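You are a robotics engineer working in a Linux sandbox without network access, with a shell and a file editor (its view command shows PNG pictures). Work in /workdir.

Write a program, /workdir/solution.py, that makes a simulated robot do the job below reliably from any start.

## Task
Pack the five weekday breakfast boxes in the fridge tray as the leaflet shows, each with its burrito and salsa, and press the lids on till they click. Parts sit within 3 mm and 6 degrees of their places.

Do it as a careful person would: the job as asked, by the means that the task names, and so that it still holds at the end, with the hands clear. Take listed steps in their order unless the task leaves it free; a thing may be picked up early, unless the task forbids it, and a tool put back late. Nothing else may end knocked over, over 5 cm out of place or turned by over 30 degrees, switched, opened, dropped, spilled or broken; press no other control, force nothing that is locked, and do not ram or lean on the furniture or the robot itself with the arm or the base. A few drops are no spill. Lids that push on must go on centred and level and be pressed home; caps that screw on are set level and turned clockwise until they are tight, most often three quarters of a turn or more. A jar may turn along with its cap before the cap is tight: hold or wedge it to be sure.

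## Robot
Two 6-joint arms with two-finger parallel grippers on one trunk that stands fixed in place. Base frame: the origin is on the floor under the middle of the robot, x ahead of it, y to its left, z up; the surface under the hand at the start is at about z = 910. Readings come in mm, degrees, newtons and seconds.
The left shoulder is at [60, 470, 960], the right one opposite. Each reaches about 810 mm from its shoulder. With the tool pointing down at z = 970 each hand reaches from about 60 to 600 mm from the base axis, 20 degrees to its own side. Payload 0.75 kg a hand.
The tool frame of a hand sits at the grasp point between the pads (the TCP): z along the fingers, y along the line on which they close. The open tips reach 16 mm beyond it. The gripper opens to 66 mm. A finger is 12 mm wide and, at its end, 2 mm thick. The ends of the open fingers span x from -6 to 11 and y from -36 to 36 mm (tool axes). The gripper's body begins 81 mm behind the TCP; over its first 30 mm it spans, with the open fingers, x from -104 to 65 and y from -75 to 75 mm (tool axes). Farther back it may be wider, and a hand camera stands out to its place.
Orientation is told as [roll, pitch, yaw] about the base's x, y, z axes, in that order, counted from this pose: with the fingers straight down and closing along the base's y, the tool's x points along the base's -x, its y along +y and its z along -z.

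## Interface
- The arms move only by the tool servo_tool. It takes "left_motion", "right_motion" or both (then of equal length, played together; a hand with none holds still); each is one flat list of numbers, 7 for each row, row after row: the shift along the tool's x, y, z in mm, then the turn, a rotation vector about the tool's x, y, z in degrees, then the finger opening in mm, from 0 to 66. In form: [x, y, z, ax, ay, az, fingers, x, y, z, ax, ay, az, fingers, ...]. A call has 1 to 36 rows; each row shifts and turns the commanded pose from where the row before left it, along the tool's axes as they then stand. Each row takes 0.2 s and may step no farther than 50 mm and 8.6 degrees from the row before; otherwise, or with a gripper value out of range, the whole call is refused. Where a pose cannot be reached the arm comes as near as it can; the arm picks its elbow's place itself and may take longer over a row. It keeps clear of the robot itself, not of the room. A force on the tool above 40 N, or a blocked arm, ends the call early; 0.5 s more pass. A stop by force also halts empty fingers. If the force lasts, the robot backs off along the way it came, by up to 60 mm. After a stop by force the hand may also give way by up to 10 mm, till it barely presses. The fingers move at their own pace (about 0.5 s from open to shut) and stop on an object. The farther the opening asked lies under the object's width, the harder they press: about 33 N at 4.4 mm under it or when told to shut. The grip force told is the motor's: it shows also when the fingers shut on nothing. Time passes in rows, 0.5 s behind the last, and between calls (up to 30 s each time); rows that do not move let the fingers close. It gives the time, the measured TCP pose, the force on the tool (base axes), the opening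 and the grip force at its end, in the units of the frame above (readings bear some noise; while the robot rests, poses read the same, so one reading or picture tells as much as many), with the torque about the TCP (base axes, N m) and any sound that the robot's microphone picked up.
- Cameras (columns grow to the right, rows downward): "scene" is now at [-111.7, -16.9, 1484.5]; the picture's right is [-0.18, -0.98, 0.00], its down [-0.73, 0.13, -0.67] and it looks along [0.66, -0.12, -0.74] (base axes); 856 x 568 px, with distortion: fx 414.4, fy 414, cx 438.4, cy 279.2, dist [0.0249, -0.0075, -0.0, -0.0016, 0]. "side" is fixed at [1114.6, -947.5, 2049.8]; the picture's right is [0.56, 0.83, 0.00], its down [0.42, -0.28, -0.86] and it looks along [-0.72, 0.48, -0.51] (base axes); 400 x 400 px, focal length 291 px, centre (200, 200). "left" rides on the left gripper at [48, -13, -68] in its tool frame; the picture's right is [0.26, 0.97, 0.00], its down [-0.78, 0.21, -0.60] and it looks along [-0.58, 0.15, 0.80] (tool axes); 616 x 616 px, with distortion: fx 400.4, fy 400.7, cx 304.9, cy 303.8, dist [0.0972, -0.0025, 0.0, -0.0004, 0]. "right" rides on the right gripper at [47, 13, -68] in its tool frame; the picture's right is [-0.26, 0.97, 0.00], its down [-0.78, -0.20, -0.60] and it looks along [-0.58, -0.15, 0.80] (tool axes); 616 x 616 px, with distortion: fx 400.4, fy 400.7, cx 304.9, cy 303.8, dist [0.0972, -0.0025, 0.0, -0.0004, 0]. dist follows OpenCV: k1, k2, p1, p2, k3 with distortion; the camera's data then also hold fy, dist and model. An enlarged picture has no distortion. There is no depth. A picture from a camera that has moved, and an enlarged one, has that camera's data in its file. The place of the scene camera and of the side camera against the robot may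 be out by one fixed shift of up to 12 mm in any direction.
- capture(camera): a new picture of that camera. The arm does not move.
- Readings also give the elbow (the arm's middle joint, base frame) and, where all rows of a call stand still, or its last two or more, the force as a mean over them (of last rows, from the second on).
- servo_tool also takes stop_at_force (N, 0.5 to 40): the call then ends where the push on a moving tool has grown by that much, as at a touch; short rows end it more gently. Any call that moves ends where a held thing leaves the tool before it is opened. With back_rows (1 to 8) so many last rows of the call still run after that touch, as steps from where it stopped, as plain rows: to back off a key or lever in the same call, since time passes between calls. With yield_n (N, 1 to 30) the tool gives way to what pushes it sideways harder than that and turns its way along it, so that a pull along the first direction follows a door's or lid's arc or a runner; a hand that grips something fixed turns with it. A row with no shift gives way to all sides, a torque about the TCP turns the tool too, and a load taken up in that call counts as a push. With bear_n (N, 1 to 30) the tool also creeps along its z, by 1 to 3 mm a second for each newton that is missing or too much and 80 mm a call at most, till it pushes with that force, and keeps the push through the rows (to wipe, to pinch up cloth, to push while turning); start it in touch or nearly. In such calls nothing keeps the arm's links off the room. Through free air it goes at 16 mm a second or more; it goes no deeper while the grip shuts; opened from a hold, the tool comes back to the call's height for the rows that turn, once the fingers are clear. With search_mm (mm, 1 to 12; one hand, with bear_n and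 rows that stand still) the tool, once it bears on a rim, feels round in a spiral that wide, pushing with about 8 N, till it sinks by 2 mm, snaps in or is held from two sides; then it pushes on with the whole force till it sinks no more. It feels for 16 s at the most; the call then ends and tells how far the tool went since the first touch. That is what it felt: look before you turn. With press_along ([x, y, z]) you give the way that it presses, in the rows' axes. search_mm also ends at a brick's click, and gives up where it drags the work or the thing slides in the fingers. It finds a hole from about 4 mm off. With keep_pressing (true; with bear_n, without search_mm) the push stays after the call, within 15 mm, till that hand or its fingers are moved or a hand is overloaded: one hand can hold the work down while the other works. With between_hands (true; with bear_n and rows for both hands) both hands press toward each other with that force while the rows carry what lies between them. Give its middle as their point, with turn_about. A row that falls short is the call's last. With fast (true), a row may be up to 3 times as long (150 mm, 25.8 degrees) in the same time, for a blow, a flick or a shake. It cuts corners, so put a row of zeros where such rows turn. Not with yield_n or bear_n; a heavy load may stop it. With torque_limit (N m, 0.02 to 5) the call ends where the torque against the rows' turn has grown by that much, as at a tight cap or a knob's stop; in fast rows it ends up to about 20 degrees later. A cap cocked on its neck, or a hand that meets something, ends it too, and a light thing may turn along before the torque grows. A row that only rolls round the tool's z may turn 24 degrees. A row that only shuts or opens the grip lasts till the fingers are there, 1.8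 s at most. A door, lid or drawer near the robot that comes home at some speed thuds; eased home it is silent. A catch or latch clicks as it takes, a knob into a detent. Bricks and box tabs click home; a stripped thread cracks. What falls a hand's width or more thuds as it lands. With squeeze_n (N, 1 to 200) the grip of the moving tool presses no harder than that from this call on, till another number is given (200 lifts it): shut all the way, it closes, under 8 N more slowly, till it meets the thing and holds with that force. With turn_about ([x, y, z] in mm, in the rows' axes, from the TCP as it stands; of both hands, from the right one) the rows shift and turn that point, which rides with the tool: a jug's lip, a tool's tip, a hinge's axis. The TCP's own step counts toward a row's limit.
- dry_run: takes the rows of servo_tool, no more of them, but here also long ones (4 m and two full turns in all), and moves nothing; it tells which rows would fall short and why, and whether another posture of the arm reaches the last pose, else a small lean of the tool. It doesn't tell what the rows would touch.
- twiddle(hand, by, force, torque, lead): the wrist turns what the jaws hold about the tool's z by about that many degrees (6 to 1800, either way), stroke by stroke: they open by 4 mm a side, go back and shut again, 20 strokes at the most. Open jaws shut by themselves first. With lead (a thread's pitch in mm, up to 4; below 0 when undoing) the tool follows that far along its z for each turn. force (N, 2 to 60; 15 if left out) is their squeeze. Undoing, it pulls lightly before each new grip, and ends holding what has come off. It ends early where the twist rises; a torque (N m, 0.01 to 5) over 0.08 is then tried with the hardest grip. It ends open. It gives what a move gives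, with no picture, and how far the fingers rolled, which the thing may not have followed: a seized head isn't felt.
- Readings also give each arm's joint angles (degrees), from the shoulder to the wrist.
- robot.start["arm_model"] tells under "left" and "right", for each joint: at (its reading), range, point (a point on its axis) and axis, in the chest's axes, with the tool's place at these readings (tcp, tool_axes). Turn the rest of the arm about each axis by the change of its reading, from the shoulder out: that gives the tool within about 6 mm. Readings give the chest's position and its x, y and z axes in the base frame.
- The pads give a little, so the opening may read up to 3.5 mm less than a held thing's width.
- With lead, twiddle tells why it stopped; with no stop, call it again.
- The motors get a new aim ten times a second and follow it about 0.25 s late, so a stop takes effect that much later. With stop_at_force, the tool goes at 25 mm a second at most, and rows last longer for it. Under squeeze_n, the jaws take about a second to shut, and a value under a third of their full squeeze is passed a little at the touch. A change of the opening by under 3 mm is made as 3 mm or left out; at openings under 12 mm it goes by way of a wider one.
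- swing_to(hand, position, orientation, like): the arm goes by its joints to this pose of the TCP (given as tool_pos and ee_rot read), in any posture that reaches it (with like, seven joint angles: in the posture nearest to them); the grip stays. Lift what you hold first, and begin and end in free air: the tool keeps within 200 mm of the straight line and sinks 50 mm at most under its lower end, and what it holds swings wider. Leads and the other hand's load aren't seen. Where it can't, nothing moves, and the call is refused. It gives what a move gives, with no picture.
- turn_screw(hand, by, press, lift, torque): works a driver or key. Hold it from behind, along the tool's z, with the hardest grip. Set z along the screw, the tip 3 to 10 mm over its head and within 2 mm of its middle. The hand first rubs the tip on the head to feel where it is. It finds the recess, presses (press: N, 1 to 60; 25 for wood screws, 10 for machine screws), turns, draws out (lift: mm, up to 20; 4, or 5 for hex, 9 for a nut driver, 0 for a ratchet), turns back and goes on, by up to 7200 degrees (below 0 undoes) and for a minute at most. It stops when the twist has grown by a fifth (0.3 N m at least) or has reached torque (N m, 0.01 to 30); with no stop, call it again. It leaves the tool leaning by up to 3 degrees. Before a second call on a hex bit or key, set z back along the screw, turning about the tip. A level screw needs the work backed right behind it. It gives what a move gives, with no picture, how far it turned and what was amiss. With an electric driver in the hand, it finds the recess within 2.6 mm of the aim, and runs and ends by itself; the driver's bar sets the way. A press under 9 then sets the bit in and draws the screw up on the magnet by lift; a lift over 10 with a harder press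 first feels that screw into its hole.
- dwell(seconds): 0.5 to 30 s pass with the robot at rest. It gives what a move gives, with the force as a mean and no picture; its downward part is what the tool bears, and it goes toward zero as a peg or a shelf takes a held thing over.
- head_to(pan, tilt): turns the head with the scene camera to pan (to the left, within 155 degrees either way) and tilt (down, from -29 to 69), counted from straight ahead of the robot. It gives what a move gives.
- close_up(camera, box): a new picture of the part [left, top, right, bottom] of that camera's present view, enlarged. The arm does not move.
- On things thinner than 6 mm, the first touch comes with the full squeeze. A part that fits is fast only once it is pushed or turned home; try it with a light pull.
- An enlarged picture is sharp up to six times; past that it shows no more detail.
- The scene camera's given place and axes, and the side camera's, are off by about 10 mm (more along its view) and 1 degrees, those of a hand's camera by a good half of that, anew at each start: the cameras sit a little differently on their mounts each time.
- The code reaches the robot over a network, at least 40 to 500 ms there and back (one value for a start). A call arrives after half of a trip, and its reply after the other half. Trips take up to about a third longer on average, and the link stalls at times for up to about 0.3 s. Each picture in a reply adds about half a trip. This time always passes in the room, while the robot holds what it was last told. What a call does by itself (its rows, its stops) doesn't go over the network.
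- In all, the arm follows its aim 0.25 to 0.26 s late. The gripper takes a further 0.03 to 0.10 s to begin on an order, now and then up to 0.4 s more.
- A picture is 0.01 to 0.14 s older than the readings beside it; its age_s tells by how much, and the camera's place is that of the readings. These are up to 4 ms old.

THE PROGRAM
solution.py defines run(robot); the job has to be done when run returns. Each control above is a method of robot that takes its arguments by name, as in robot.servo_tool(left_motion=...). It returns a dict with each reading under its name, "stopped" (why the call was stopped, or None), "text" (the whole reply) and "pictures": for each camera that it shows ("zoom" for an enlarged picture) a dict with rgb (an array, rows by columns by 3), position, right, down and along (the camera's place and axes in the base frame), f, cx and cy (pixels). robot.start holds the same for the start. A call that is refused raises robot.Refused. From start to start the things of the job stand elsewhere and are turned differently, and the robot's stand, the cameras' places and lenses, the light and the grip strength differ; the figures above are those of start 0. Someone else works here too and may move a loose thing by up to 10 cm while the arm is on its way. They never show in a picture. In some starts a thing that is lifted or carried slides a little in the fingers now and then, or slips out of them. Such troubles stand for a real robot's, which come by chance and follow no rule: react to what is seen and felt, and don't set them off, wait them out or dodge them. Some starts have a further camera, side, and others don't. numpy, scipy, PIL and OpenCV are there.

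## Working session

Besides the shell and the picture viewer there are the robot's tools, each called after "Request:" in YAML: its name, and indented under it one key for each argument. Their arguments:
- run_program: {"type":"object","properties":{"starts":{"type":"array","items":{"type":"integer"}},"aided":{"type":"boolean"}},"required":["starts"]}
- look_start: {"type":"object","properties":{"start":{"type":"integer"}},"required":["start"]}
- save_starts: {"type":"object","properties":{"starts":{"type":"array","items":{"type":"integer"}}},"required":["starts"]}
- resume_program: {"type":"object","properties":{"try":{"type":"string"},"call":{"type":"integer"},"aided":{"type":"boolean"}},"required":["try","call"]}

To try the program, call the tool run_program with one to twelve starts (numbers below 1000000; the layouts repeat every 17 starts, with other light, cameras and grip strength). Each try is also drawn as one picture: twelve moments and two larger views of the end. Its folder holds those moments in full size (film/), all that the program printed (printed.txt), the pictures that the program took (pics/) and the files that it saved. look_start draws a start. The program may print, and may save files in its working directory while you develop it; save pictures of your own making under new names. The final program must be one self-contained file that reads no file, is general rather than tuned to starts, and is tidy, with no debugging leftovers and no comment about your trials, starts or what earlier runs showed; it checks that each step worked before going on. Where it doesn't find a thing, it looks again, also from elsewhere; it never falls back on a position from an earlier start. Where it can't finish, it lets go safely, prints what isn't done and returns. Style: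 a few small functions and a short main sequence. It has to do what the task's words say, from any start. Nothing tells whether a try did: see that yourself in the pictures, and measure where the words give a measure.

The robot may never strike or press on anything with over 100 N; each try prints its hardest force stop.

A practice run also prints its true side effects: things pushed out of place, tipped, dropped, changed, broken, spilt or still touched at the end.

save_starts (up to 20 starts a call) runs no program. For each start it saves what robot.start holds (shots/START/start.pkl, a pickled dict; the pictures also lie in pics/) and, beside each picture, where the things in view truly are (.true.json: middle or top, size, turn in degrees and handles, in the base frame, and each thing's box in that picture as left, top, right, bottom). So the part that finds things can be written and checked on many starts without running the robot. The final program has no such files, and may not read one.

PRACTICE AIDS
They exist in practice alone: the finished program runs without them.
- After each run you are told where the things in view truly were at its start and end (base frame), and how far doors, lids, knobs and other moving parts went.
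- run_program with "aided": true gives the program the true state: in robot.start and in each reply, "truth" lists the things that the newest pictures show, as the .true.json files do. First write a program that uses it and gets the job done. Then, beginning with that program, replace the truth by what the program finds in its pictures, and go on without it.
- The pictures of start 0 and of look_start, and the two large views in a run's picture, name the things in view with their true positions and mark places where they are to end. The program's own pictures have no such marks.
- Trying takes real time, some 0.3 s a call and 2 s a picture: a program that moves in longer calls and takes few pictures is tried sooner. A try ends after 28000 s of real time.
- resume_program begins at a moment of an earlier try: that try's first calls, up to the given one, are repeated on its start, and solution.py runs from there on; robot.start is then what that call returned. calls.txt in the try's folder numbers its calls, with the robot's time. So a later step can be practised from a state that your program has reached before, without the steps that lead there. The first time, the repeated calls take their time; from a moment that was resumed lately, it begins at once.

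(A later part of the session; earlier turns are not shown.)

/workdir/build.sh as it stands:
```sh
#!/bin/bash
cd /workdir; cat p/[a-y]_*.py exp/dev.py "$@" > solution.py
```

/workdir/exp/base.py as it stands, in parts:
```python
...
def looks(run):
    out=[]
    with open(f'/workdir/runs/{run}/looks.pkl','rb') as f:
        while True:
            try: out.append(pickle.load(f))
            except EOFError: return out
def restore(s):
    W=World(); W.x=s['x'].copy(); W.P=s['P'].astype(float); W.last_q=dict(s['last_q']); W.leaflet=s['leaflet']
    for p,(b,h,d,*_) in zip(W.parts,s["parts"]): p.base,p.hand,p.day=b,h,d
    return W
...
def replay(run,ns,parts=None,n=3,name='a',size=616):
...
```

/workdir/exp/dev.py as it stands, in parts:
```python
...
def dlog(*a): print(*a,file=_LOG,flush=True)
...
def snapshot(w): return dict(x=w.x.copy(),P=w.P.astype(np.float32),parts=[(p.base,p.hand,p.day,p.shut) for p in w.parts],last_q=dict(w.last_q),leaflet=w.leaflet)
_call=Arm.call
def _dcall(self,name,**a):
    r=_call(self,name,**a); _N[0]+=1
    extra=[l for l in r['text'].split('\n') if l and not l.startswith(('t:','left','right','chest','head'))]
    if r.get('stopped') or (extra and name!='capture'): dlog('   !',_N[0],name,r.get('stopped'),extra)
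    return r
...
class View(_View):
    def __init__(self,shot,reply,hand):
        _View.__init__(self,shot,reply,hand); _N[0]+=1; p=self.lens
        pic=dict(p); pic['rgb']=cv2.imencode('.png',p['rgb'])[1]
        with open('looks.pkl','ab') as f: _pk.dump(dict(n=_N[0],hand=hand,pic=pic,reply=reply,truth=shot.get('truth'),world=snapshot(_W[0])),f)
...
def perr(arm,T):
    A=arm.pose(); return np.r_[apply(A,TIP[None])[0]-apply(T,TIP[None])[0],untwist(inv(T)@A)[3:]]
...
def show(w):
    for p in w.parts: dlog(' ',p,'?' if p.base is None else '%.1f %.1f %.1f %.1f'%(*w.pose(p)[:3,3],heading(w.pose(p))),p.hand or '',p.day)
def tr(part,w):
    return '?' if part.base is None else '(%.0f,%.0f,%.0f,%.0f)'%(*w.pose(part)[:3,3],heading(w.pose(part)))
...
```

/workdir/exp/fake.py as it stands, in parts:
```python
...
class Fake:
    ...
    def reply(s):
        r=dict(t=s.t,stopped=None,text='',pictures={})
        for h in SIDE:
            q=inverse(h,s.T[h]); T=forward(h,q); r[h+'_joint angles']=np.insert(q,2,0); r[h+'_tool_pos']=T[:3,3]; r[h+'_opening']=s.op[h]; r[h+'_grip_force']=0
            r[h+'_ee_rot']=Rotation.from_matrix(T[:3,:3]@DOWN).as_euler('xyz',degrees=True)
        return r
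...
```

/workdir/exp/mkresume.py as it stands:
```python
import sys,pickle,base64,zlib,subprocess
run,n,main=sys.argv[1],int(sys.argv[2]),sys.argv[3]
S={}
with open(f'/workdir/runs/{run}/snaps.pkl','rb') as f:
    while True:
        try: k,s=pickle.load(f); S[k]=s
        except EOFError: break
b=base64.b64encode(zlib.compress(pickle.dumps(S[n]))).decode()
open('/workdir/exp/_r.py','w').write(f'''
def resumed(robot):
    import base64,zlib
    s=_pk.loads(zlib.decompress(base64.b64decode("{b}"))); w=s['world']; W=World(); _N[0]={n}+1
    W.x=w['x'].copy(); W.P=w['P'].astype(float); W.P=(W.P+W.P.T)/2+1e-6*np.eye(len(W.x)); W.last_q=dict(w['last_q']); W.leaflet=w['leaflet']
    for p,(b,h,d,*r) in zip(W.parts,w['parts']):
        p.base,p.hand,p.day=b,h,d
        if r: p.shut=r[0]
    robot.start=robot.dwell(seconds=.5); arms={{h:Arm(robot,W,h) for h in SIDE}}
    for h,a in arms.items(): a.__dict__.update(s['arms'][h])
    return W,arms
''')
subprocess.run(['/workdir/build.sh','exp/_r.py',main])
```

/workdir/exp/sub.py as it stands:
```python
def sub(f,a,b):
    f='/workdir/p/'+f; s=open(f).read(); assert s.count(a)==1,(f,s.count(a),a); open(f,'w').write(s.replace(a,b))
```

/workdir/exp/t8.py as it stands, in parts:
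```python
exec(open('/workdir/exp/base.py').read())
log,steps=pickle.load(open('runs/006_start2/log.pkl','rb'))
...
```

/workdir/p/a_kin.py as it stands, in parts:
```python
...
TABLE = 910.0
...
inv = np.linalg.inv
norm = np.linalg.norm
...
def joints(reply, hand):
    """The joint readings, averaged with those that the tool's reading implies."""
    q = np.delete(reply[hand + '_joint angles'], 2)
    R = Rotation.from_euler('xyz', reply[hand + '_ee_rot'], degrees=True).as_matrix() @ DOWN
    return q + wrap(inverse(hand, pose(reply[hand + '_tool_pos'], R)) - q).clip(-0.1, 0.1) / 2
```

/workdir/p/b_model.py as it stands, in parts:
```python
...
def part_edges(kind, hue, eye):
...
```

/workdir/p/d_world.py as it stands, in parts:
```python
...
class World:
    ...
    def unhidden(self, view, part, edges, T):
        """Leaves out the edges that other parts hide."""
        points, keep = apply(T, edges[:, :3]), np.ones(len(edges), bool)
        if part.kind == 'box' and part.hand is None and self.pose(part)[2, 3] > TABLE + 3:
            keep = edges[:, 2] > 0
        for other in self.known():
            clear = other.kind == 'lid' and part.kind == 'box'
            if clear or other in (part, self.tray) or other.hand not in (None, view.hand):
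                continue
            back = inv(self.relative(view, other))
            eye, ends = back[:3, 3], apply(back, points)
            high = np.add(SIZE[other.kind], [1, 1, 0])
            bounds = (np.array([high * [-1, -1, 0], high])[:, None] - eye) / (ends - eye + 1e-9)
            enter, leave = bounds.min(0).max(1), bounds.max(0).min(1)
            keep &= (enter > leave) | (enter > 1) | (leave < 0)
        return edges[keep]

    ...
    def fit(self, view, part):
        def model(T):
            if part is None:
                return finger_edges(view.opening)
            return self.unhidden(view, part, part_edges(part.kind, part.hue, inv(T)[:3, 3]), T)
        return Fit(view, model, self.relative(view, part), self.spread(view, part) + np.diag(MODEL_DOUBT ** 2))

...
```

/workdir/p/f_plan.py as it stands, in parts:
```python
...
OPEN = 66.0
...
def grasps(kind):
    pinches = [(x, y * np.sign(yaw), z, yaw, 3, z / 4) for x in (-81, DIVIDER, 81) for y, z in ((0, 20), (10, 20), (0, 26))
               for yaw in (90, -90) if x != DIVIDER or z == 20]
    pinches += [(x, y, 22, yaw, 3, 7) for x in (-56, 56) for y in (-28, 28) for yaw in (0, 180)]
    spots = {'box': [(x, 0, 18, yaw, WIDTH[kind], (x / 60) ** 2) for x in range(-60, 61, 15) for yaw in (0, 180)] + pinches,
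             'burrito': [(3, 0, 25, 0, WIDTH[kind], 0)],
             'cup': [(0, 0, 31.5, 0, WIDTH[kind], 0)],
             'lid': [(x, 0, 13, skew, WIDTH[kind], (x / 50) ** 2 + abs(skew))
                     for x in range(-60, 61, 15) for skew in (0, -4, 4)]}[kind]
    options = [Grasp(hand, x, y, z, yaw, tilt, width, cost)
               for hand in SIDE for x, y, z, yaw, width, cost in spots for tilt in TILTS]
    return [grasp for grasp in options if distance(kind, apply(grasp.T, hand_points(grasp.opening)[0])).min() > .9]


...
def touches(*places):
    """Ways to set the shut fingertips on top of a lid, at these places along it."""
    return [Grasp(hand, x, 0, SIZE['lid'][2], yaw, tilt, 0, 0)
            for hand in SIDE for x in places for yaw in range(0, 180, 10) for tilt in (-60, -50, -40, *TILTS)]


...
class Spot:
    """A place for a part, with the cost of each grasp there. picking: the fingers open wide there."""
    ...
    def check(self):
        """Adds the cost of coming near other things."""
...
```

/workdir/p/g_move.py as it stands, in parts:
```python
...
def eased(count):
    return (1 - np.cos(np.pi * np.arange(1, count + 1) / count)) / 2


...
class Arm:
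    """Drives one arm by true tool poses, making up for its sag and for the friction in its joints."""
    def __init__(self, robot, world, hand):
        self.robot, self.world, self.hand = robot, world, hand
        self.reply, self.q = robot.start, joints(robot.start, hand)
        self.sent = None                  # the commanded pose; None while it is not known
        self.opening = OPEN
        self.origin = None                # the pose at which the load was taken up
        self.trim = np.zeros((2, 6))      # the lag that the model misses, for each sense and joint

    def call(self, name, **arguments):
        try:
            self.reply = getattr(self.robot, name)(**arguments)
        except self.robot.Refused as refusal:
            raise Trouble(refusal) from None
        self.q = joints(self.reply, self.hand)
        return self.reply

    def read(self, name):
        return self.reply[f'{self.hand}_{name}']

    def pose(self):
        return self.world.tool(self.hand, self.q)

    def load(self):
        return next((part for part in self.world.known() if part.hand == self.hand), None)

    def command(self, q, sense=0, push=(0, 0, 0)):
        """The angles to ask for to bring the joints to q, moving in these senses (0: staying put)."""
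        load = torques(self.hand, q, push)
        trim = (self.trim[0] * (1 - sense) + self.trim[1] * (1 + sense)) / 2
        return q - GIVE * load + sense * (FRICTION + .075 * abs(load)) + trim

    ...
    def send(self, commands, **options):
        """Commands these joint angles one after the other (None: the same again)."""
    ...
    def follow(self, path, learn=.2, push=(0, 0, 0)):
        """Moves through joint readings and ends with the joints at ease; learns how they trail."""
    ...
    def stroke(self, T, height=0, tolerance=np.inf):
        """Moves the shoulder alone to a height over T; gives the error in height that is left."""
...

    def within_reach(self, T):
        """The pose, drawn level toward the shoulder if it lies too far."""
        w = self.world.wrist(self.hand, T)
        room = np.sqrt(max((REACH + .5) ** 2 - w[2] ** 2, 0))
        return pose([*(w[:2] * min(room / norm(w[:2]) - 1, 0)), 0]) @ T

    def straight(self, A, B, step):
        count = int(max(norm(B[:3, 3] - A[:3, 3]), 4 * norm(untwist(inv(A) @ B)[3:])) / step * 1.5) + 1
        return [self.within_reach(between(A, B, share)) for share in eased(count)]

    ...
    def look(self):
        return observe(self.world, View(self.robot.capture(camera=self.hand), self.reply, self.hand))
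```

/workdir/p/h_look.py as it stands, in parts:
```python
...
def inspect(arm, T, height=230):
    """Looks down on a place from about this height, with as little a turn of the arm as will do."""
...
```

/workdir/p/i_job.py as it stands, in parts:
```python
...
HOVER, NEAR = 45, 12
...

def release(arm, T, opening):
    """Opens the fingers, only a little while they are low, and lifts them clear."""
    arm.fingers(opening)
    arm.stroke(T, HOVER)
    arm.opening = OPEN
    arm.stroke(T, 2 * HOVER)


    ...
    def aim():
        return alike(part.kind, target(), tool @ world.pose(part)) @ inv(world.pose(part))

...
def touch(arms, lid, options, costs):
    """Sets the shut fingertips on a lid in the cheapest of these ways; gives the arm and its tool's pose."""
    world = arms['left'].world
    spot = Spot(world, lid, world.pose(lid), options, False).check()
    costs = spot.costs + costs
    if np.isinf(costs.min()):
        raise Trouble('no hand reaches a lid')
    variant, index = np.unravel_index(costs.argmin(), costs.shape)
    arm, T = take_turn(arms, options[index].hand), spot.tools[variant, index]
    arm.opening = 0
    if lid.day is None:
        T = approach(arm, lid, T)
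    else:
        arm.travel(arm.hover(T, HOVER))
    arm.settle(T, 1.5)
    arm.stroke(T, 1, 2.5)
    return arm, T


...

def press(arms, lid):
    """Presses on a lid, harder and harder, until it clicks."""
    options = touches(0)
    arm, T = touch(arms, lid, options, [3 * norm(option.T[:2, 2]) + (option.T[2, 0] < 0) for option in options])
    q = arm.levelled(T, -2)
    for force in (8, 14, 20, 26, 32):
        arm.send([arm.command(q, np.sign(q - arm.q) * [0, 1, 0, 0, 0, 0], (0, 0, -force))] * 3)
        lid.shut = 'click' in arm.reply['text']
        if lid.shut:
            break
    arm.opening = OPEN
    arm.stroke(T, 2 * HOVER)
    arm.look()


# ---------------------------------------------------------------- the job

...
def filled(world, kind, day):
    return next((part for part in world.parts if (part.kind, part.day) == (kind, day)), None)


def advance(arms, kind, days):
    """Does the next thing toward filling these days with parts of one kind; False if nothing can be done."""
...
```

Request:
resume_program:
  try: "017_start4"
  call: 527
  aided: true

```text
start 4: the program ran to its end; ended at 1477 s after 128 calls; force stops 0; side effects: none; picture: runs/018_start4/film.png
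truly, at the start (base frame, mm): fridge tray middle [546.0, -74.0, 918.0], turned -90.0 degrees; breakfast box middle [423.0, 277.0, 926.0], turned 176.0 degrees; red-taped burrito middle [352.0, 153.0, 931.0], turned -88.0 degrees; salsa cup middle [321.0, -211.0, 930.0], turned -90.0 degrees; breakfast box middle [641.0, 298.0, 926.0], turned 176.0 degrees; green-taped burrito middle [339.0, -153.0, 931.0], turned -90.0 degrees; salsa cup middle [402.0, -214.0, 930.0], turned -90.0 degrees; breakfast box middle [783.0, 203.0, 926.0], turned 82.0 degrees; red-taped burrito middle [349.0, -6.0, 931.0], turned -87.0 degrees; salsa cup middle [401.0, -279.0, 930.0], turned -157.0 degrees; breakfast box middle [329.0, 309.0, 926.0], turned 174.0 degrees; green-taped burrito middle [349.0, 64.0, 931.0], turned -98.0 degrees; salsa cup middle [323.0, -319.0, 930.0], turned -121.0 degrees; breakfast box middle [524.0, 285.0, 926.0], turned -5.0 degrees; red-taped burrito middle [372.0, -75.0, 931.0], turned -90.0 degrees; salsa cup middle [403.0, -354.0, 930.0], turned -78.0 degrees
truly, at the end (base frame, mm): fridge tray middle [547.0, -74.0, 918.0], turned -90.0 degrees; breakfast box middle [556.0, 99.0, 932.0], turned -90.0 degrees; red-taped burrito middle [583.0, 100.0, 941.0], turned -90.0 degrees; salsa cup middle [500.0, 9.0, 940.0], turned -27.0 degrees; breakfast box middle [557.0, 11.0, 932.0], turned -90.0 degrees; green-taped burrito middle [579.0, -165.0, 941.0], turned 90.0 degrees; salsa cup middle [496.0, -248.0, 940.0], turned 139.0 degrees; breakfast box middle [556.0, -72.0, 932.0], turned -90.0 degrees; red-taped burrito middle [579.0, -73.0, 941.0], turned -88.0 degrees; salsa cup middle [499.0, -160.0, 940.0], turned -149.0 degrees; breakfast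 box middle [553.0, -161.0, 932.0], turned -90.0 degrees; green-taped burrito middle [583.0, 9.0, 941.0], turned -89.0 degrees; salsa cup middle [500.0, -72.0, 940.0], turned -32.0 degrees; breakfast box middle [554.0, -247.0, 932.0], turned -90.0 degrees; red-taped burrito middle [579.0, -247.0, 941.0], turned -89.0 degrees; salsa cup middle [499.0, 98.0, 940.0], turned 2.0 degrees
1759
```

```bash
cd /workdir; cut -c1-220 runs/018_start4/log.txt | grep -v "^  [a-z]* [a-z]* [-0-9?]"
```

```text
ADVANCE 528 lid [4, 3, 2, 1, 0]
PICK 528 clear lid (545,-407,910,89) R0/28
  look 532 r t=1228 clid:0.91/77
  look 538 r t=1239 clid:1.00/38 held [ 0.2  2.2 -2.8  1.6 -0.7 -0.2] op 54.9
PLACE 538 clear lid [ 552.2 -251.5  940.5] 0
  look 541 r t=1254 bbox:0.79/73 clid:0.74/38 held [-0.1  0.1 -0.8  0.1  0.3  0.1] op 54.9
  look 547 r t=1264 bbox:0.69/64 clid:0.81/36 held [-0.2 -0.6  3.1 -0.4  0.3  0.3] op 57.4
  look 557 r t=1280 gtra:0.99/81 gbox:0.92/24 clid:1.00/20
INSPECT 557 [ 553.9 -252.6]
  look 559 r t=1284 gtra:0.98/51 gbox:0.96/24 clid:0.96/83
   result [ 2.6 -4.9  1.2 -0.1  0.3 -0.1]
PRESS 559 (555,-256,941,-1)
   ! 563 servo_tool None ['heard: snap']
  look 570 r t=1305 gtra:1.00/77
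ADVANCE 570 lid [3, 2, 1, 0]
PICK 570 clear lid (649,-436,910,101) R45/46
  look 572 r t=1311 clid:1.00/68
  look 579 r t=1323 clid:0.93/44 held [-3.5 -0.4 -1.8 -0.3  0.1 -0.8] op 54.2
PLACE 579 clear lid [ 552.7 -165.9  939.9] -1
  look 581 r t=1329 gbox:0.63/59 clid:0.91/44 held [-0.7 -0.  -0.2  0.  -0.7 -0.1] op 54.2
  look 587 r t=1338 clid:0.93/43 held [ 3.   0.5  2.8  0.1 -0.4 -0. ] op 57.0
  look 594 r t=1350 ybox:1.00/26 clid:0.99/73
   result [ 0.1 -0.8 -0.4  0.5 -0.3  0.4]
PRESS 594 (553,-167,939,180)
   ! 597 servo_tool None ['heard: snap']
  look 606 r t=1371 gtra:1.00/69 ybox:0.97/34
ADVANCE 606 lid [2, 1, 0]
PICK 606 clear lid (436,-527,910,87) R0/35
  look 608 r t=1378 clid:1.00/78
  look 614 r t=1390 clid:0.87/38 held [ 0.  -0.2 -3.5 -1.2 -0.  -0. ] op 54.6
PLACE 614 clear lid [553.  -81.5 940.4] -1
  look 616 r t=1396 ybox:0.97/77 clid:0.72/39 held [ 1.2  0.3 -2.5 -0.  -2.7 -0.5] op 54.6
  look 624 r t=1408 ybox:0.99/71 clid:0.66/38 held [ 0.1  0.7  1.9  0.4  0.1 -0.1] op 57.0
  look 635 r t=1427 gtra:0.99/76 obox:0.96/27 clid:0.91/96
   result [-0.8 -0.3  0.7 -0.2 -1.7  0.4]
PRESS 635 (552,-82,941,180)
   ! 640 servo_tool None ['heard: snap']
  look 647 r t=1448 gtra:1.00/74
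DRAG 647 (784,-408,910,119)
  look 650 r t=1463 clid:0.96/27
INSPECT 653 [ 724.5 -415.1]
  look 655 r t=1476  +clear lid
```

```bash
cd /workdir; sed -n 1,45p runs/018_start4/log.txt | cut -c1-200 | grep "settle\|stroke\|fing\|push\|!"; tail -32 runs/018_start4/log.txt | cut -c1-200 | grep -v "box\|burr\|cup"; cat > exp/t9.py <<'E'
exec(open('/workdir/exp/base.py').read())
replay('018_start4',(547,559,570,594,635,647),['box','lid'],3)
E
python3 exp/t9.py
```

```text
   settle 533 0.8 n 1 d=509
   stroke 535 0 -0.1 n 2 [-2.3 -0.7 -0.  -2.3  0.5 -0.5] F [-2.2, 0.0, -0.6]
   fingers 536 0 -> 54.9 12.8 1.5s
   settle 545 1.0 n 4 d=480
   stroke 546 12 1.2 n 1 [ 0.3 -2.3  0.1  0.3 -0.9 -0.1] F [1.6, 0.0, -0.1]
   settle 550 1.1 n 3 d=477
   stroke 553 -0.5 1.9 n 3 [ 1.6 -0.7  0.2  1.6 -1.5 -0.2] F [1.0, 2.0, 2.5]
   fingers 554 62.4 -> 62.3 0.0 1.3s
   settle 562 0.9 n 2 d=550
   ! 563 servo_tool None ['heard: snap']
   stroke 563 1 1.1 n 1 [-2.2 -1.4  0.  -2.  -1.4 -0.4] F [5.7, 2.7, 0.3]
   pushed 564 [-3.0, -1.1, 9.2] [ 552.9 -257.8  971.7]
   pushed 565 [-4.4, -2.3, 9.6] [ 552.8 -258.   971.6]
   pushed 566 [-2.3, -1.0, 16.0] [ 552.8 -257.9  971.5]
   pushed 567 [-1.7, 0.1, 24.3] [ 553.2 -257.7  970.9]
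   pushed 568 [-1.9, -0.8, 28.1] [ 553.7 -258.   970.9]
   settle 573 0.5 n 1 d=597
   stroke 576 0 1.3 n 3 [-1.1 -0.7  0.  -1.1 -0.6 -0.2] F [9.4, 3.1, 0.5]
   fingers 577 0 -> 54.6 14.3 1.5s
   settle 585 0.6 n 4 d=505
   stroke 586 12 -0.1 n 1 [-0.7 -0.5  0.2 -0.7 -0.2 -0.2] F [4.1, 2.6, -0.4]
   settle 589 0.9 n 2 d=505
   stroke 590 -0.5 1.1 n 1 [ 0.  -0.5 -0.7  0.   0.2  0.7] F [-1.2, -1.6, -0.6]
   fingers 591 62.0 -> 61.9 0.0 1.3s
   pushed 642 [1.8, 2.4, 14.4] [551.  -82.3 973.5]
   pushed 643 [1.6, 2.4, 19.2] [551.1 -81.8 973. ]
   pushed 644 [-5.6, -3.8, 17.6] [551.  -82.2 972.9]
   pushed 645 [-7.0, -6.1, 23.1] [551.  -81.8 973.3]
  look 647 r t=1448 gtra:1.00/74
DRAG 647 (784,-408,910,119)
  look 650 r t=1463 clid:0.96/27
   settle 650 0.6 n 0 d=577
   stroke 651 1 -0.5 n 1 [-0.7  1.3  0.  -0.1  1.6 -0.1] F [8.8, 0.8, 1.6]
INSPECT 653 [ 724.5 -415.1]
  look 655 r t=1476  +clear lid
  grey tray 545.4 -79.5 909.8 -0.5  None
  clear lid 552.2 -81.8 941.1 179.8  2
  clear lid 325.6 -505.6 910.2 95.6  None
  clear lid 554.8 -256.2 941.4 -0.6  4
  clear lid 552.7 -166.7 939.5 179.7  3
  clear lid 783.6 -407.3 909.9 119.3  None
547 blue box None 0.69/64 [-0.29 -0.32 -0.32  0.05 -0.01 -0.13]
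547 clear lid right 0.81/36 [-0.44 -0.89  3.77 -0.42  0.31  0.39]
559 yellow box None 1.00/16 [-0.02 -0.01 -0.01 -0.02  0.    0.01]
559 green box None 0.96/24 [-0.73  0.25  0.29  0.03  0.11 -0.  ]
559 blue box None 0.08/85 [ 1.18 -0.02 -0.5   0.01  0.07  0.02]
559 clear lid None 0.96/83 [ 0.8  -3.8   1.35  0.01  0.45 -0.39]
559 clear lid None 0.92/12 [-1.96  0.07  3.12 -0.04 -0.32 -0.02]
570 green box None 0.86/14 [-0.83  0.06  0.26  0.02  0.08  0.04]
570 blue box None 0.49/74 [-0.07 -1.54 -0.06  0.04 -0.    0.09]
570 clear lid None 0.35/74 [ 0.1  -3.82  0.66 -0.17 -0.56  0.05]
594 yellow box None 1.00/26 [ 0.78 -0.14  0.01 -0.03 -0.09 -0.03]
594 green box None 0.52/64 [-0.36 -0.51  0.18  0.05 -0.01  0.13]
594 clear lid None 1.00/10 [-0.98  0.08 -1.26  0.14  0.17 -0.1 ]
594 clear lid None 0.99/73 [-0.58  0.73 -0.54 -0.84  0.59  0.13]
635 orange box None 0.96/27 [ 0.35 -0.14 -0.67 -0.   -0.08  0.01]
635 yellow box None 0.52/101 [-0.1  -0.24 -0.28  0.05  0.06  0.04]
635 green box None 0.00/13 [ 0. -0.  0.  0. -0.  0.]
635 clear lid None 0.90/96 [-0.17  0.34  0.64  0.    1.89  0.51]
635 clear lid None 0.90/29 [0.04 0.32 0.1  0.26 0.01 0.  ]
647 orange box None 1.00/17 [ 0.09 -0.04 -0.45  0.01  0.2  -0.04]
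647 yellow box None 0.14/106 [ 1.65 -0.    0.24 -0.   -0.06 -0.01]
647 green box None 0.15/20 [-0.99 -0.02  0.07  0.   -0.01 -0.03]
647 clear lid None 0.91/96 [-1.8  -3.65  1.31 -0.17  0.49 -0.03]
647 clear lid None 0.92/48 [ 1.02  0.23  0.95  0.2  -0.06  0.03]
```

View /workdir/v/a.png

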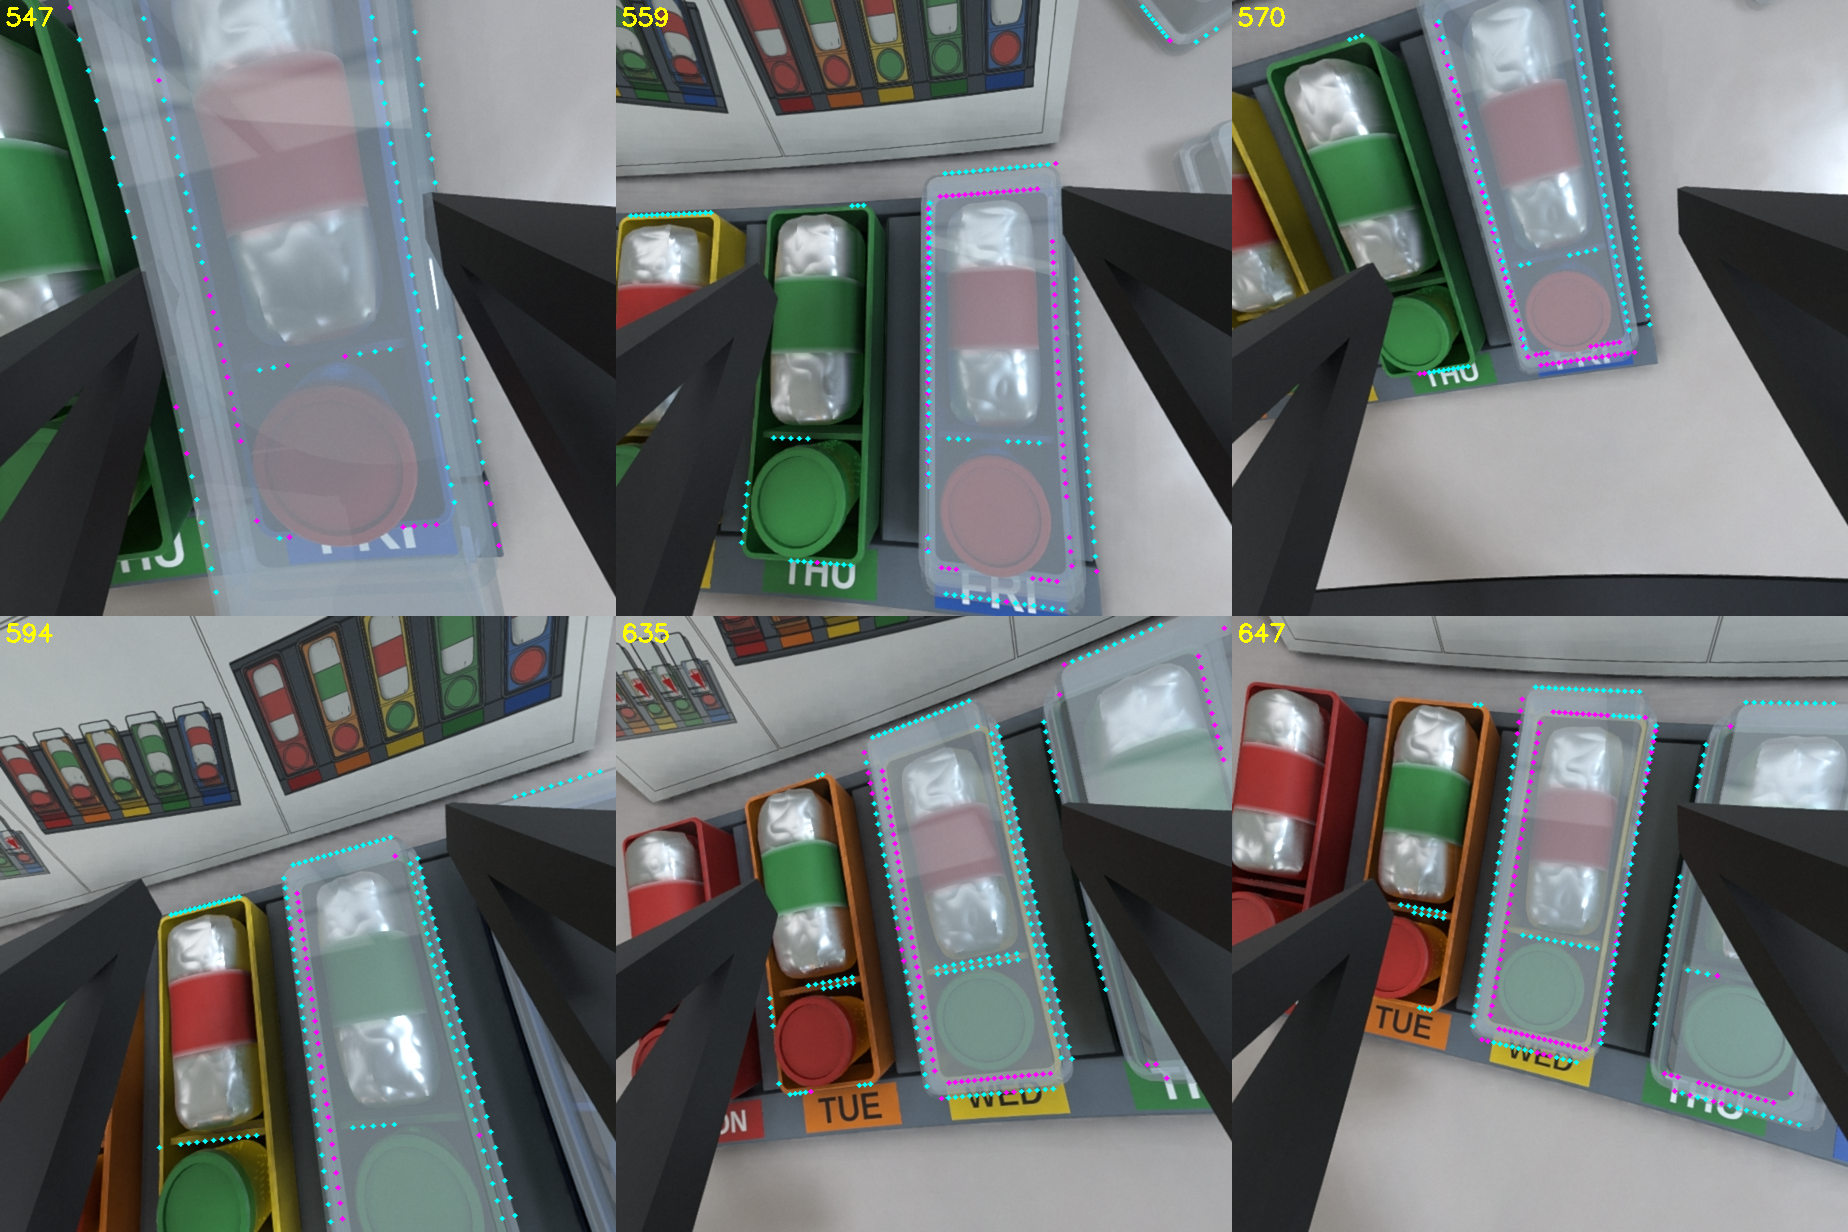

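```bash
cd /workdir; cat >> exp/base.py <<'E'
def timeline(run,f=lambda t:True):
    last={}
    for d in looks(run):
        out=[]
        for t in d['truth'] or []:
            c=np.array(t['centre']); k=t['name'].split()[-1][:3]
            if not f(t): continue
            near=[(norm(c-v),kk) for kk,v in last.items() if kk[0]==k]
            dist,key=min(near) if near else (1e9,None)
            if dist>20: last[(k,len(last))]=c
            elif dist>0: out.append(f'{k}{c.astype(int).tolist()}{(c-last[key]).astype(int).tolist()}'); last[key]=c
        if out: print(d['n'],*out)
E
cat > exp/t9.py <<'E'
exec(open('/workdir/exp/base.py').read())
timeline('018_start4'); print(); timeline('017_start4',lambda t:t['centre'][0]>450 and abs(t['centre'][1]+74)<200 and t['centre'][2]<943)
E
python3 exp/t9.py | cut -c1-200;  awk '/^PLACE 579/,/^ADVANCE 606/' runs/018_start4/log.txt | cut -c1-150
```

```text
557 cup[499, -245, 940][1, -1, 0] box[556, -246, 932][1, -1, 0] bur[581, -246, 941][1, -1, 0]
570 cup[496, -248, 940][-3, -3, 0] box[554, -247, 932][-2, -1, 0] bur[579, -247, 941][-2, -1, 0]
594 bur[579, -160, 941][-1, 0, 0] box[553, -160, 932][-1, 0, 0]
606 bur[579, -165, 941][0, -5, 0] cup[499, -160, 940][0, 2, 0] box[553, -161, 932][0, -1, 0]
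647 box[556, -72, 932][2, 3, 0] bur[579, -73, 941][1, 4, 0] cup[500, -72, 940][1, 4, 0]

47 tra[547, -74, 918][1, 0, 0]
55 tra[546, -74, 918][-1, 0, 0]
88 tra[547, -74, 918][1, 0, 0] box[508, 11, 941][2, -1, 0]
164 tra[546, -74, 918][-1, 0, 0]
233 tra[547, -74, 918][1, 0, 0] box[557, 11, 932][1, 3, -9]
255 box[557, 99, 932][2, 1, -9]
333 box[554, -160, 932][-2, 0, 0]
407 box[556, 99, 932][-1, 0, 0]
PLACE 579 clear lid [ 552.7 -165.9  939.9] -1
  look 581 r t=1329 gbox:0.63/59 clid:0.91/44 held [-0.7 -0.  -0.2  0.  -0.7 -0.1] op 54.2
   settle 585 0.6 n 4 d=505
   stroke 586 12 -0.1 n 1 [-0.7 -0.5  0.2 -0.7 -0.2 -0.2] F [4.1, 2.6, -0.4]
  look 587 r t=1338 clid:0.93/43 held [ 3.   0.5  2.8  0.1 -0.4 -0. ] op 57.0
   settle 589 0.9 n 2 d=505
   stroke 590 -0.5 1.1 n 1 [ 0.  -0.5 -0.7  0.   0.2  0.7] F [-1.2, -1.6, -0.6]
   fingers 591 62.0 -> 61.9 0.0 1.3s
  look 594 r t=1350 ybox:1.00/26 clid:0.99/73
   result [ 0.1 -0.8 -0.4  0.5 -0.3  0.4]
PRESS 594 (553,-167,939,180)
   settle 596 1.1 n 1 d=546
   ! 597 servo_tool None ['heard: snap']
   stroke 599 1 3.3 n 3 [-1.8  0.6  0.  -1.5  0.6 -0.6] F [4.5, 4.7, 5.3]
   pushed 600 [-3.4, -2.6, 14.8] [ 550.9 -166.7  972.9]
   pushed 601 [-3.3, -2.1, 15.3] [ 551.2 -166.5  972.9]
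   pushed 602 [-2.5, -1.0, 20.7] [ 551.2 -166.5  972.3]
   pushed 603 [-8.7, -6.0, 21.5] [ 551.2 -166.1  972.5]
   pushed 604 [-4.7, -2.9, 31.3] [ 551.8 -165.6  972.1]
  look 606 r t=1371 gtra:1.00/69 ybox:0.97/34
ADVANCE 606 lid [2, 1, 0]
```

```bash
cd /workdir; head -3 runs/018_start4/calls.txt; tail -2 runs/018_start4/calls.txt
python3 - <<'E'
s=open('/workdir/exp/dev.py').read()
s=s.replace("""    extra=[l for""","""    tdiff(r)
    extra=[l for""")
s=s.replace("_call=Arm.call","""_last={}
def tdiff(r):
    out=[]
    for t in r.get('truth') or []:
        c=np.array(t['centre']); k=t['name'].split()[-1][:3]
        near=[(norm(c-v),kk) for kk,v in _last.items() if kk[0]==k]
        dist,key=min(near) if near else (1e9,None)
        if dist>20: _last[(k,len(_last))]=c
        elif dist>0:
            if c[2]<943 and abs(c[2]-_last[key][2])<2: out.append(f'{k}{c.astype(int).tolist()}{(c-_last[key]).astype(int).tolist()}')
            _last[key]=c
    if out: dlog('   ~',_N[0],*out)
_call=Arm.call""",1)
s=s.replace("_N[0]+=1; p=self.lens","_N[0]+=1; p=self.lens; tdiff(shot)")
open('/workdir/exp/dev.py','w').write(s)
E
cat > exp/t9.py <<'E'
exec(open('/workdir/exp/base.py').read())
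L=looks('018_start4')
for d in L:
    if d['n'] in (594,606): print(d['n'],[t['centre'] for t in d['truth'] if 'bur' in t['name']],[t['centre'] for t in d['reply'].get('truth',[]) if 'bur' in t['name']], d['reply'].keys())
E
python3 exp/t9.py
```

```text
1 2.6 s swing_to
2 2.7 s capture
3 10.1 s swing_to
654 1476.5 s servo_tool
655 1476.7 s capture
594 [[583.0, 100.0, 941.0], [579.0, -160.0, 941.0], [578.0, -77.0, 941.0], [583.0, 9.0, 941.0], [579.0, -247.0, 941.0]] [[583.0, 100.0, 941.0], [579.0, -160.0, 941.0], [578.0, -77.0, 941.0], [583.0, 9.0, 941.0], [579.0, -247.0, 941.0]] dict_keys(['stopped', 'text', 't', 'left_tool_pos', 'left_ee_rot', 'left_ft_force', 'left_moment', 'left_opening', 'left_grip_force', 'left_joint angles', 'left_elbow', 'right_tool_pos', 'right_ee_rot', 'right_ft_force', 'right_moment', 'right_opening', 'right_grip_force', 'right_joint angles', 'right_elbow', "right joints allow a turn about the tool's z of", 'chest position', 'chest axes', 'head pan, tilt', 'truth', 'pictures'])
606 [[583.0, 100.0, 941.0], [579.0, -165.0, 941.0], [578.0, -77.0, 941.0], [583.0, 9.0, 941.0], [579.0, -247.0, 941.0]] [[583.0, 100.0, 941.0], [579.0, -165.0, 941.0], [578.0, -77.0, 941.0], [583.0, 9.0, 941.0], [579.0, -247.0, 941.0]] dict_keys(['stopped', 'text', 't', 'left_tool_pos', 'left_ee_rot', 'left_ft_force', 'left_moment', 'left_opening', 'left_grip_force', 'left_joint angles', 'left_elbow', 'right_tool_pos', 'right_ee_rot', 'right_ft_force', 'right_moment', 'right_opening', 'right_grip_force', 'right_joint angles', 'right_elbow', "right joints allow a turn about the tool's z of", 'chest position', 'chest axes', 'head pan, tilt', 'truth', 'pictures'])
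```

```bash
cd /workdir; python3 - <<'E'
exec(open('exp/sub.py').read())
sub('d_world.py',"""            clear = other.kind == 'lid' and part.kind == 'box'
""","""            clear = other.kind == 'lid' and other.hand and part.kind == 'box'
""")
sub('d_world.py',"""            return self.unhidden(view, part, part_edges(part.kind, part.hue, inv(T)[:3, 3]), T)
""","""            edges = part_edges(part.kind, part.hue, inv(T)[:3, 3])
            if part.kind == 'lid' and part.hand:      # it gives in the grip
                edges[:, 1] *= min(view.opening / 57.2, 1)
            return self.unhidden(view, part, edges, T)
""")
sub('f_plan.py',"""(x / 50) ** 2 + abs(skew))
                     for x in range(-60, 61, 15) for skew""","""(x / 40) ** 2 + abs(skew))
                     for x in (-60, -45, -30, 45, 60) for skew""")
sub('g_move.py',"""        self.q = joints(self.reply, self.hand)
        return""","""        self.q = joints(self.reply, self.hand)
        self.clicks += any(sound in self.reply['text'] for sound in ('snap', 'click'))
        return""")
sub('g_move.py',"""        self.origin = None ""","""        self.clicks = 0
        self.origin = None """)
E
cat > exp/t9.py <<'E'
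exec(open('/workdir/exp/base.py').read())
replay('018_start4',(538,541,579,614,650,655),['lid'],3,size=500)
E
python3 exp/t9.py | grep right
```

```text
538 clear lid right 1.00/36 [ 0.15  1.51 -0.4   0.38 -0.63 -0.26]
541 clear lid right 0.76/37 [-0.21 -0.46  2.15 -0.26  0.24  0.11]
579 clear lid right 1.00/42 [-0.45  0.48  1.85 -0.15 -0.55 -0.93]
614 clear lid right 0.84/37 [ 0.1   0.73 -1.04 -0.14 -0.38 -0.08]
```

View /workdir/v/a.png

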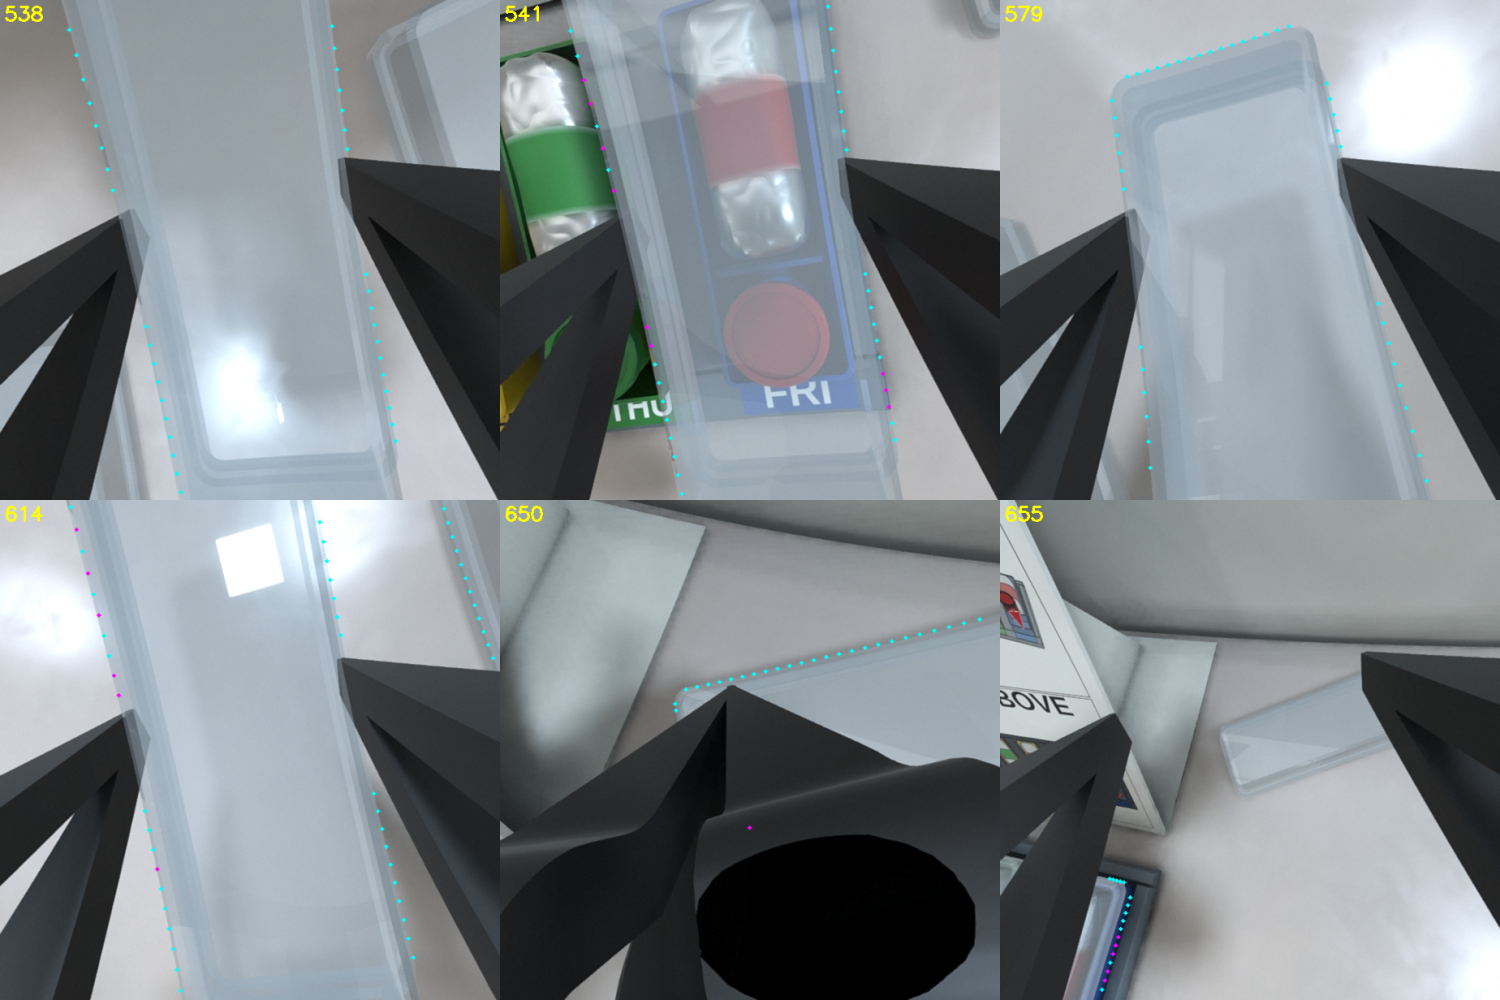

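```bash
cd /workdir; python3 - <<'E'
exec(open('exp/sub.py').read())
s=open('p/i_job.py').read()
a=s.index("def press(arms, lid):"); b=s.index("# ---------------------------------------------------------------- the job")
s=s[:a]+'''def press(arms, lid):
    """Presses on a lid, and harder if it does not click."""
    options = touches(0)
    arm, T = touch(arms, lid, options, [3 * norm(option.T[:2, 2]) + (option.T[2, 0] < 0) for option in options])
    arm.stroke(T, -2)
    for force in (15, 30):
        arm.bear(force)
        if any(other.clicks for other in arms.values()):
            lid.shut = True
            break
    arm.stroke(T, HOVER)


'''+s[b:]
s=s.replace("    arm.stroke(T, 1, 2.5)\n    return arm, T","    arm.stroke(T, 7)\n    return arm, T")
s=s.replace("""    release(arm, T, opening)
    if part not in arm.look():""","""    release(arm, T, opening)
    if part.kind == 'lid' and target()[2, 3] > TABLE + 20:
        return
    if part not in arm.look():""")
open('p/i_job.py','w').write(s)
sub('g_move.py',"""    def within_reach(""",'''    def bear(self, force):
        """Pushes straight down on what the tool touches, swelling to this force and fading again."""
        swell = np.r_[eased(8), 1, 1, eased(8)[-2::-1], 0]
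        self.send([self.command(self.q, 0, (0, 0, -force * share)) for share in swell])

    def within_reach(''')
E
cat > exp/r1.py <<'E'
def run(robot):
    world,arms=resumed(robot)
    try:
        lid=max([p for p in world.parts if p.kind=='lid' and p.base is not None],key=lambda p:world.pose(p)[0,3])
        options=touches(0); arm,T=touch(arms,lid,options,[o.cost for o in options]); arm.stroke(T,0,1.5)
        way=np.array([-12.,0,0]); dlog(T)
        for f in (4,8,12):
            path=world.aim(arm.hand,np.array(arm.straight(T,pose(way)@T,5))); T=pose(way)@T
            arm.follow(path,0,np.array([-f/2,0,-f])); dlog('drag',f,arm.read('ft_force'),perr(arm,T)); arm.look()
        arm.stroke(T,HOVER); arm.opening=OPEN; inspect(arm,world.pose(lid),250); dlog(tr(lid,world))
        for i in range(3):
            for a in arms.values(): a.clicks=0
            advance(arms,'lid',[d for d in (4,3,2,1,0) if not filled(world,'lid',d)])
    except Trouble as e: print('stop',e)
    finally:
        show(world); print(round(_tm.time()-_T0))
E
python3 exp/mkresume.py 017_start4 527 exp/r1.py
```

```text
(no output)
```

Request:
resume_program:
  try: "017_start4"
  call: 527
  aided: true

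```text
start 4: the program ran to its end; ended at 1224 s after 3 calls; force stops 0; side effects: none; picture: runs/019_start4/film.png
truly, at the start (base frame, mm): fridge tray middle [546.0, -74.0, 918.0], turned -90.0 degrees; breakfast box middle [423.0, 277.0, 926.0], turned 176.0 degrees; red-taped burrito middle [352.0, 153.0, 931.0], turned -88.0 degrees; salsa cup middle [321.0, -211.0, 930.0], turned -90.0 degrees; breakfast box middle [641.0, 298.0, 926.0], turned 176.0 degrees; green-taped burrito middle [339.0, -153.0, 931.0], turned -90.0 degrees; salsa cup middle [402.0, -214.0, 930.0], turned -90.0 degrees; breakfast box middle [783.0, 203.0, 926.0], turned 82.0 degrees; red-taped burrito middle [349.0, -6.0, 931.0], turned -87.0 degrees; salsa cup middle [401.0, -279.0, 930.0], turned -157.0 degrees; breakfast box middle [329.0, 309.0, 926.0], turned 174.0 degrees; green-taped burrito middle [349.0, 64.0, 931.0], turned -98.0 degrees; salsa cup middle [323.0, -319.0, 930.0], turned -121.0 degrees; breakfast box middle [524.0, 285.0, 926.0], turned -5.0 degrees; red-taped burrito middle [372.0, -75.0, 931.0], turned -90.0 degrees; salsa cup middle [403.0, -354.0, 930.0], turned -78.0 degrees
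truly, at the end (base frame, mm): fridge tray middle [547.0, -74.0, 918.0], turned -90.0 degrees; breakfast box middle [556.0, 99.0, 932.0], turned -90.0 degrees; red-taped burrito middle [583.0, 100.0, 941.0], turned -90.0 degrees; salsa cup middle [500.0, 9.0, 940.0], turned -27.0 degrees; breakfast box middle [557.0, 11.0, 932.0], turned -90.0 degrees; green-taped burrito middle [580.0, -160.0, 941.0], turned 91.0 degrees; salsa cup middle [498.0, -244.0, 940.0], turned 139.0 degrees; breakfast box middle [554.0, -75.0, 932.0], turned -90.0 degrees; red-taped burrito middle [578.0, -77.0, 941.0], turned -88.0 degrees; salsa cup middle [499.0, -162.0, 940.0], turned -148.0 degrees; breakfast box middle [554.0, -160.0, 932.0], turned -90.0 degrees; green-taped burrito middle [583.0, 9.0, 941.0], turned -89.0 degrees; salsa cup middle [499.0, -76.0, 940.0], turned -31.0 degrees; breakfast box middle [555.0, -245.0, 932.0], turned -90.0 degrees; red-taped burrito middle [580.0, -245.0, 941.0], turned -89.0 degrees; salsa cup middle [499.0, 98.0, 940.0], turned 2.0 degrees
stop stopped in row 25 (right hand): the arm was blocked (hand on something outside); the commanded pose is now the measured one
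15
```

```bash
cd /workdir; cut -c1-170 runs/019_start4/log.txt | grep -v "^  [a-z]* [a-z]* [-0-9?]"
```

```text
   ! 530 servo_tool stopped in row 25 (right hand): the arm was blocked (hand on something outside); the commanded pose is now the measured one ['stops so far: 1', 'stopp
```

```bash
cd /workdir; ls runs/019_start4/film; cat runs/019_start4/log.txt | head -2 | cut -c1-600; cat > exp/t9.py <<'E'
exec(open('/workdir/exp/base.py').read())
import pickle
f=open('/workdir/runs/017_start4/snaps.pkl','rb')
while True:
    k,s=pickle.load(f)
    if k==527: break
W=restore(s['world']); print(W.leaflet)
lid=max([p for p in W.parts if p.kind=='lid'],key=lambda p:W.pose(p)[0,3]); o=touches(0); sp=Spot(W,lid,W.pose(lid),o,False).check(); c=sp.costs+[x.cost for x in o]
v,i=np.unravel_index(c.argmin(),c.shape); T=sp.tools[v,i]; print(T,W.aim('right',T),c.min())
E
python3 exp/t9.py
```

```text
00_1210s.png
01_1210s.png
02_1210s.png
03_1210s.png
04_1210s.png
05_1210s.png
06_1224s.png
07_1224s.png
08_1224s.png
09_1224s.png
10_1224s.png
11_1224s.png
   ! 530 servo_tool stopped in row 25 (right hand): the arm was blocked (hand on something outside); the commanded pose is now the measured one ['stops so far: 1', 'stopped in row 25 (right hand): the arm was blocked (hand on something outside); the commanded pose is now the measured one']
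  grey tray 545.5 -79.7 909.9 -0.5  None
(np.float64(-226.2452868613094), np.float64(227.76343792705046))
[[   0.66    0.33    0.68  771.27]
 [   0.23   -0.94    0.24 -411.91]
 [   0.72    0.     -0.69  951.06]
 [   0.      0.      0.      1.  ]] [  0.5   52.83  37.95  21.47  44.3  154.51] 3.903510615998264
```

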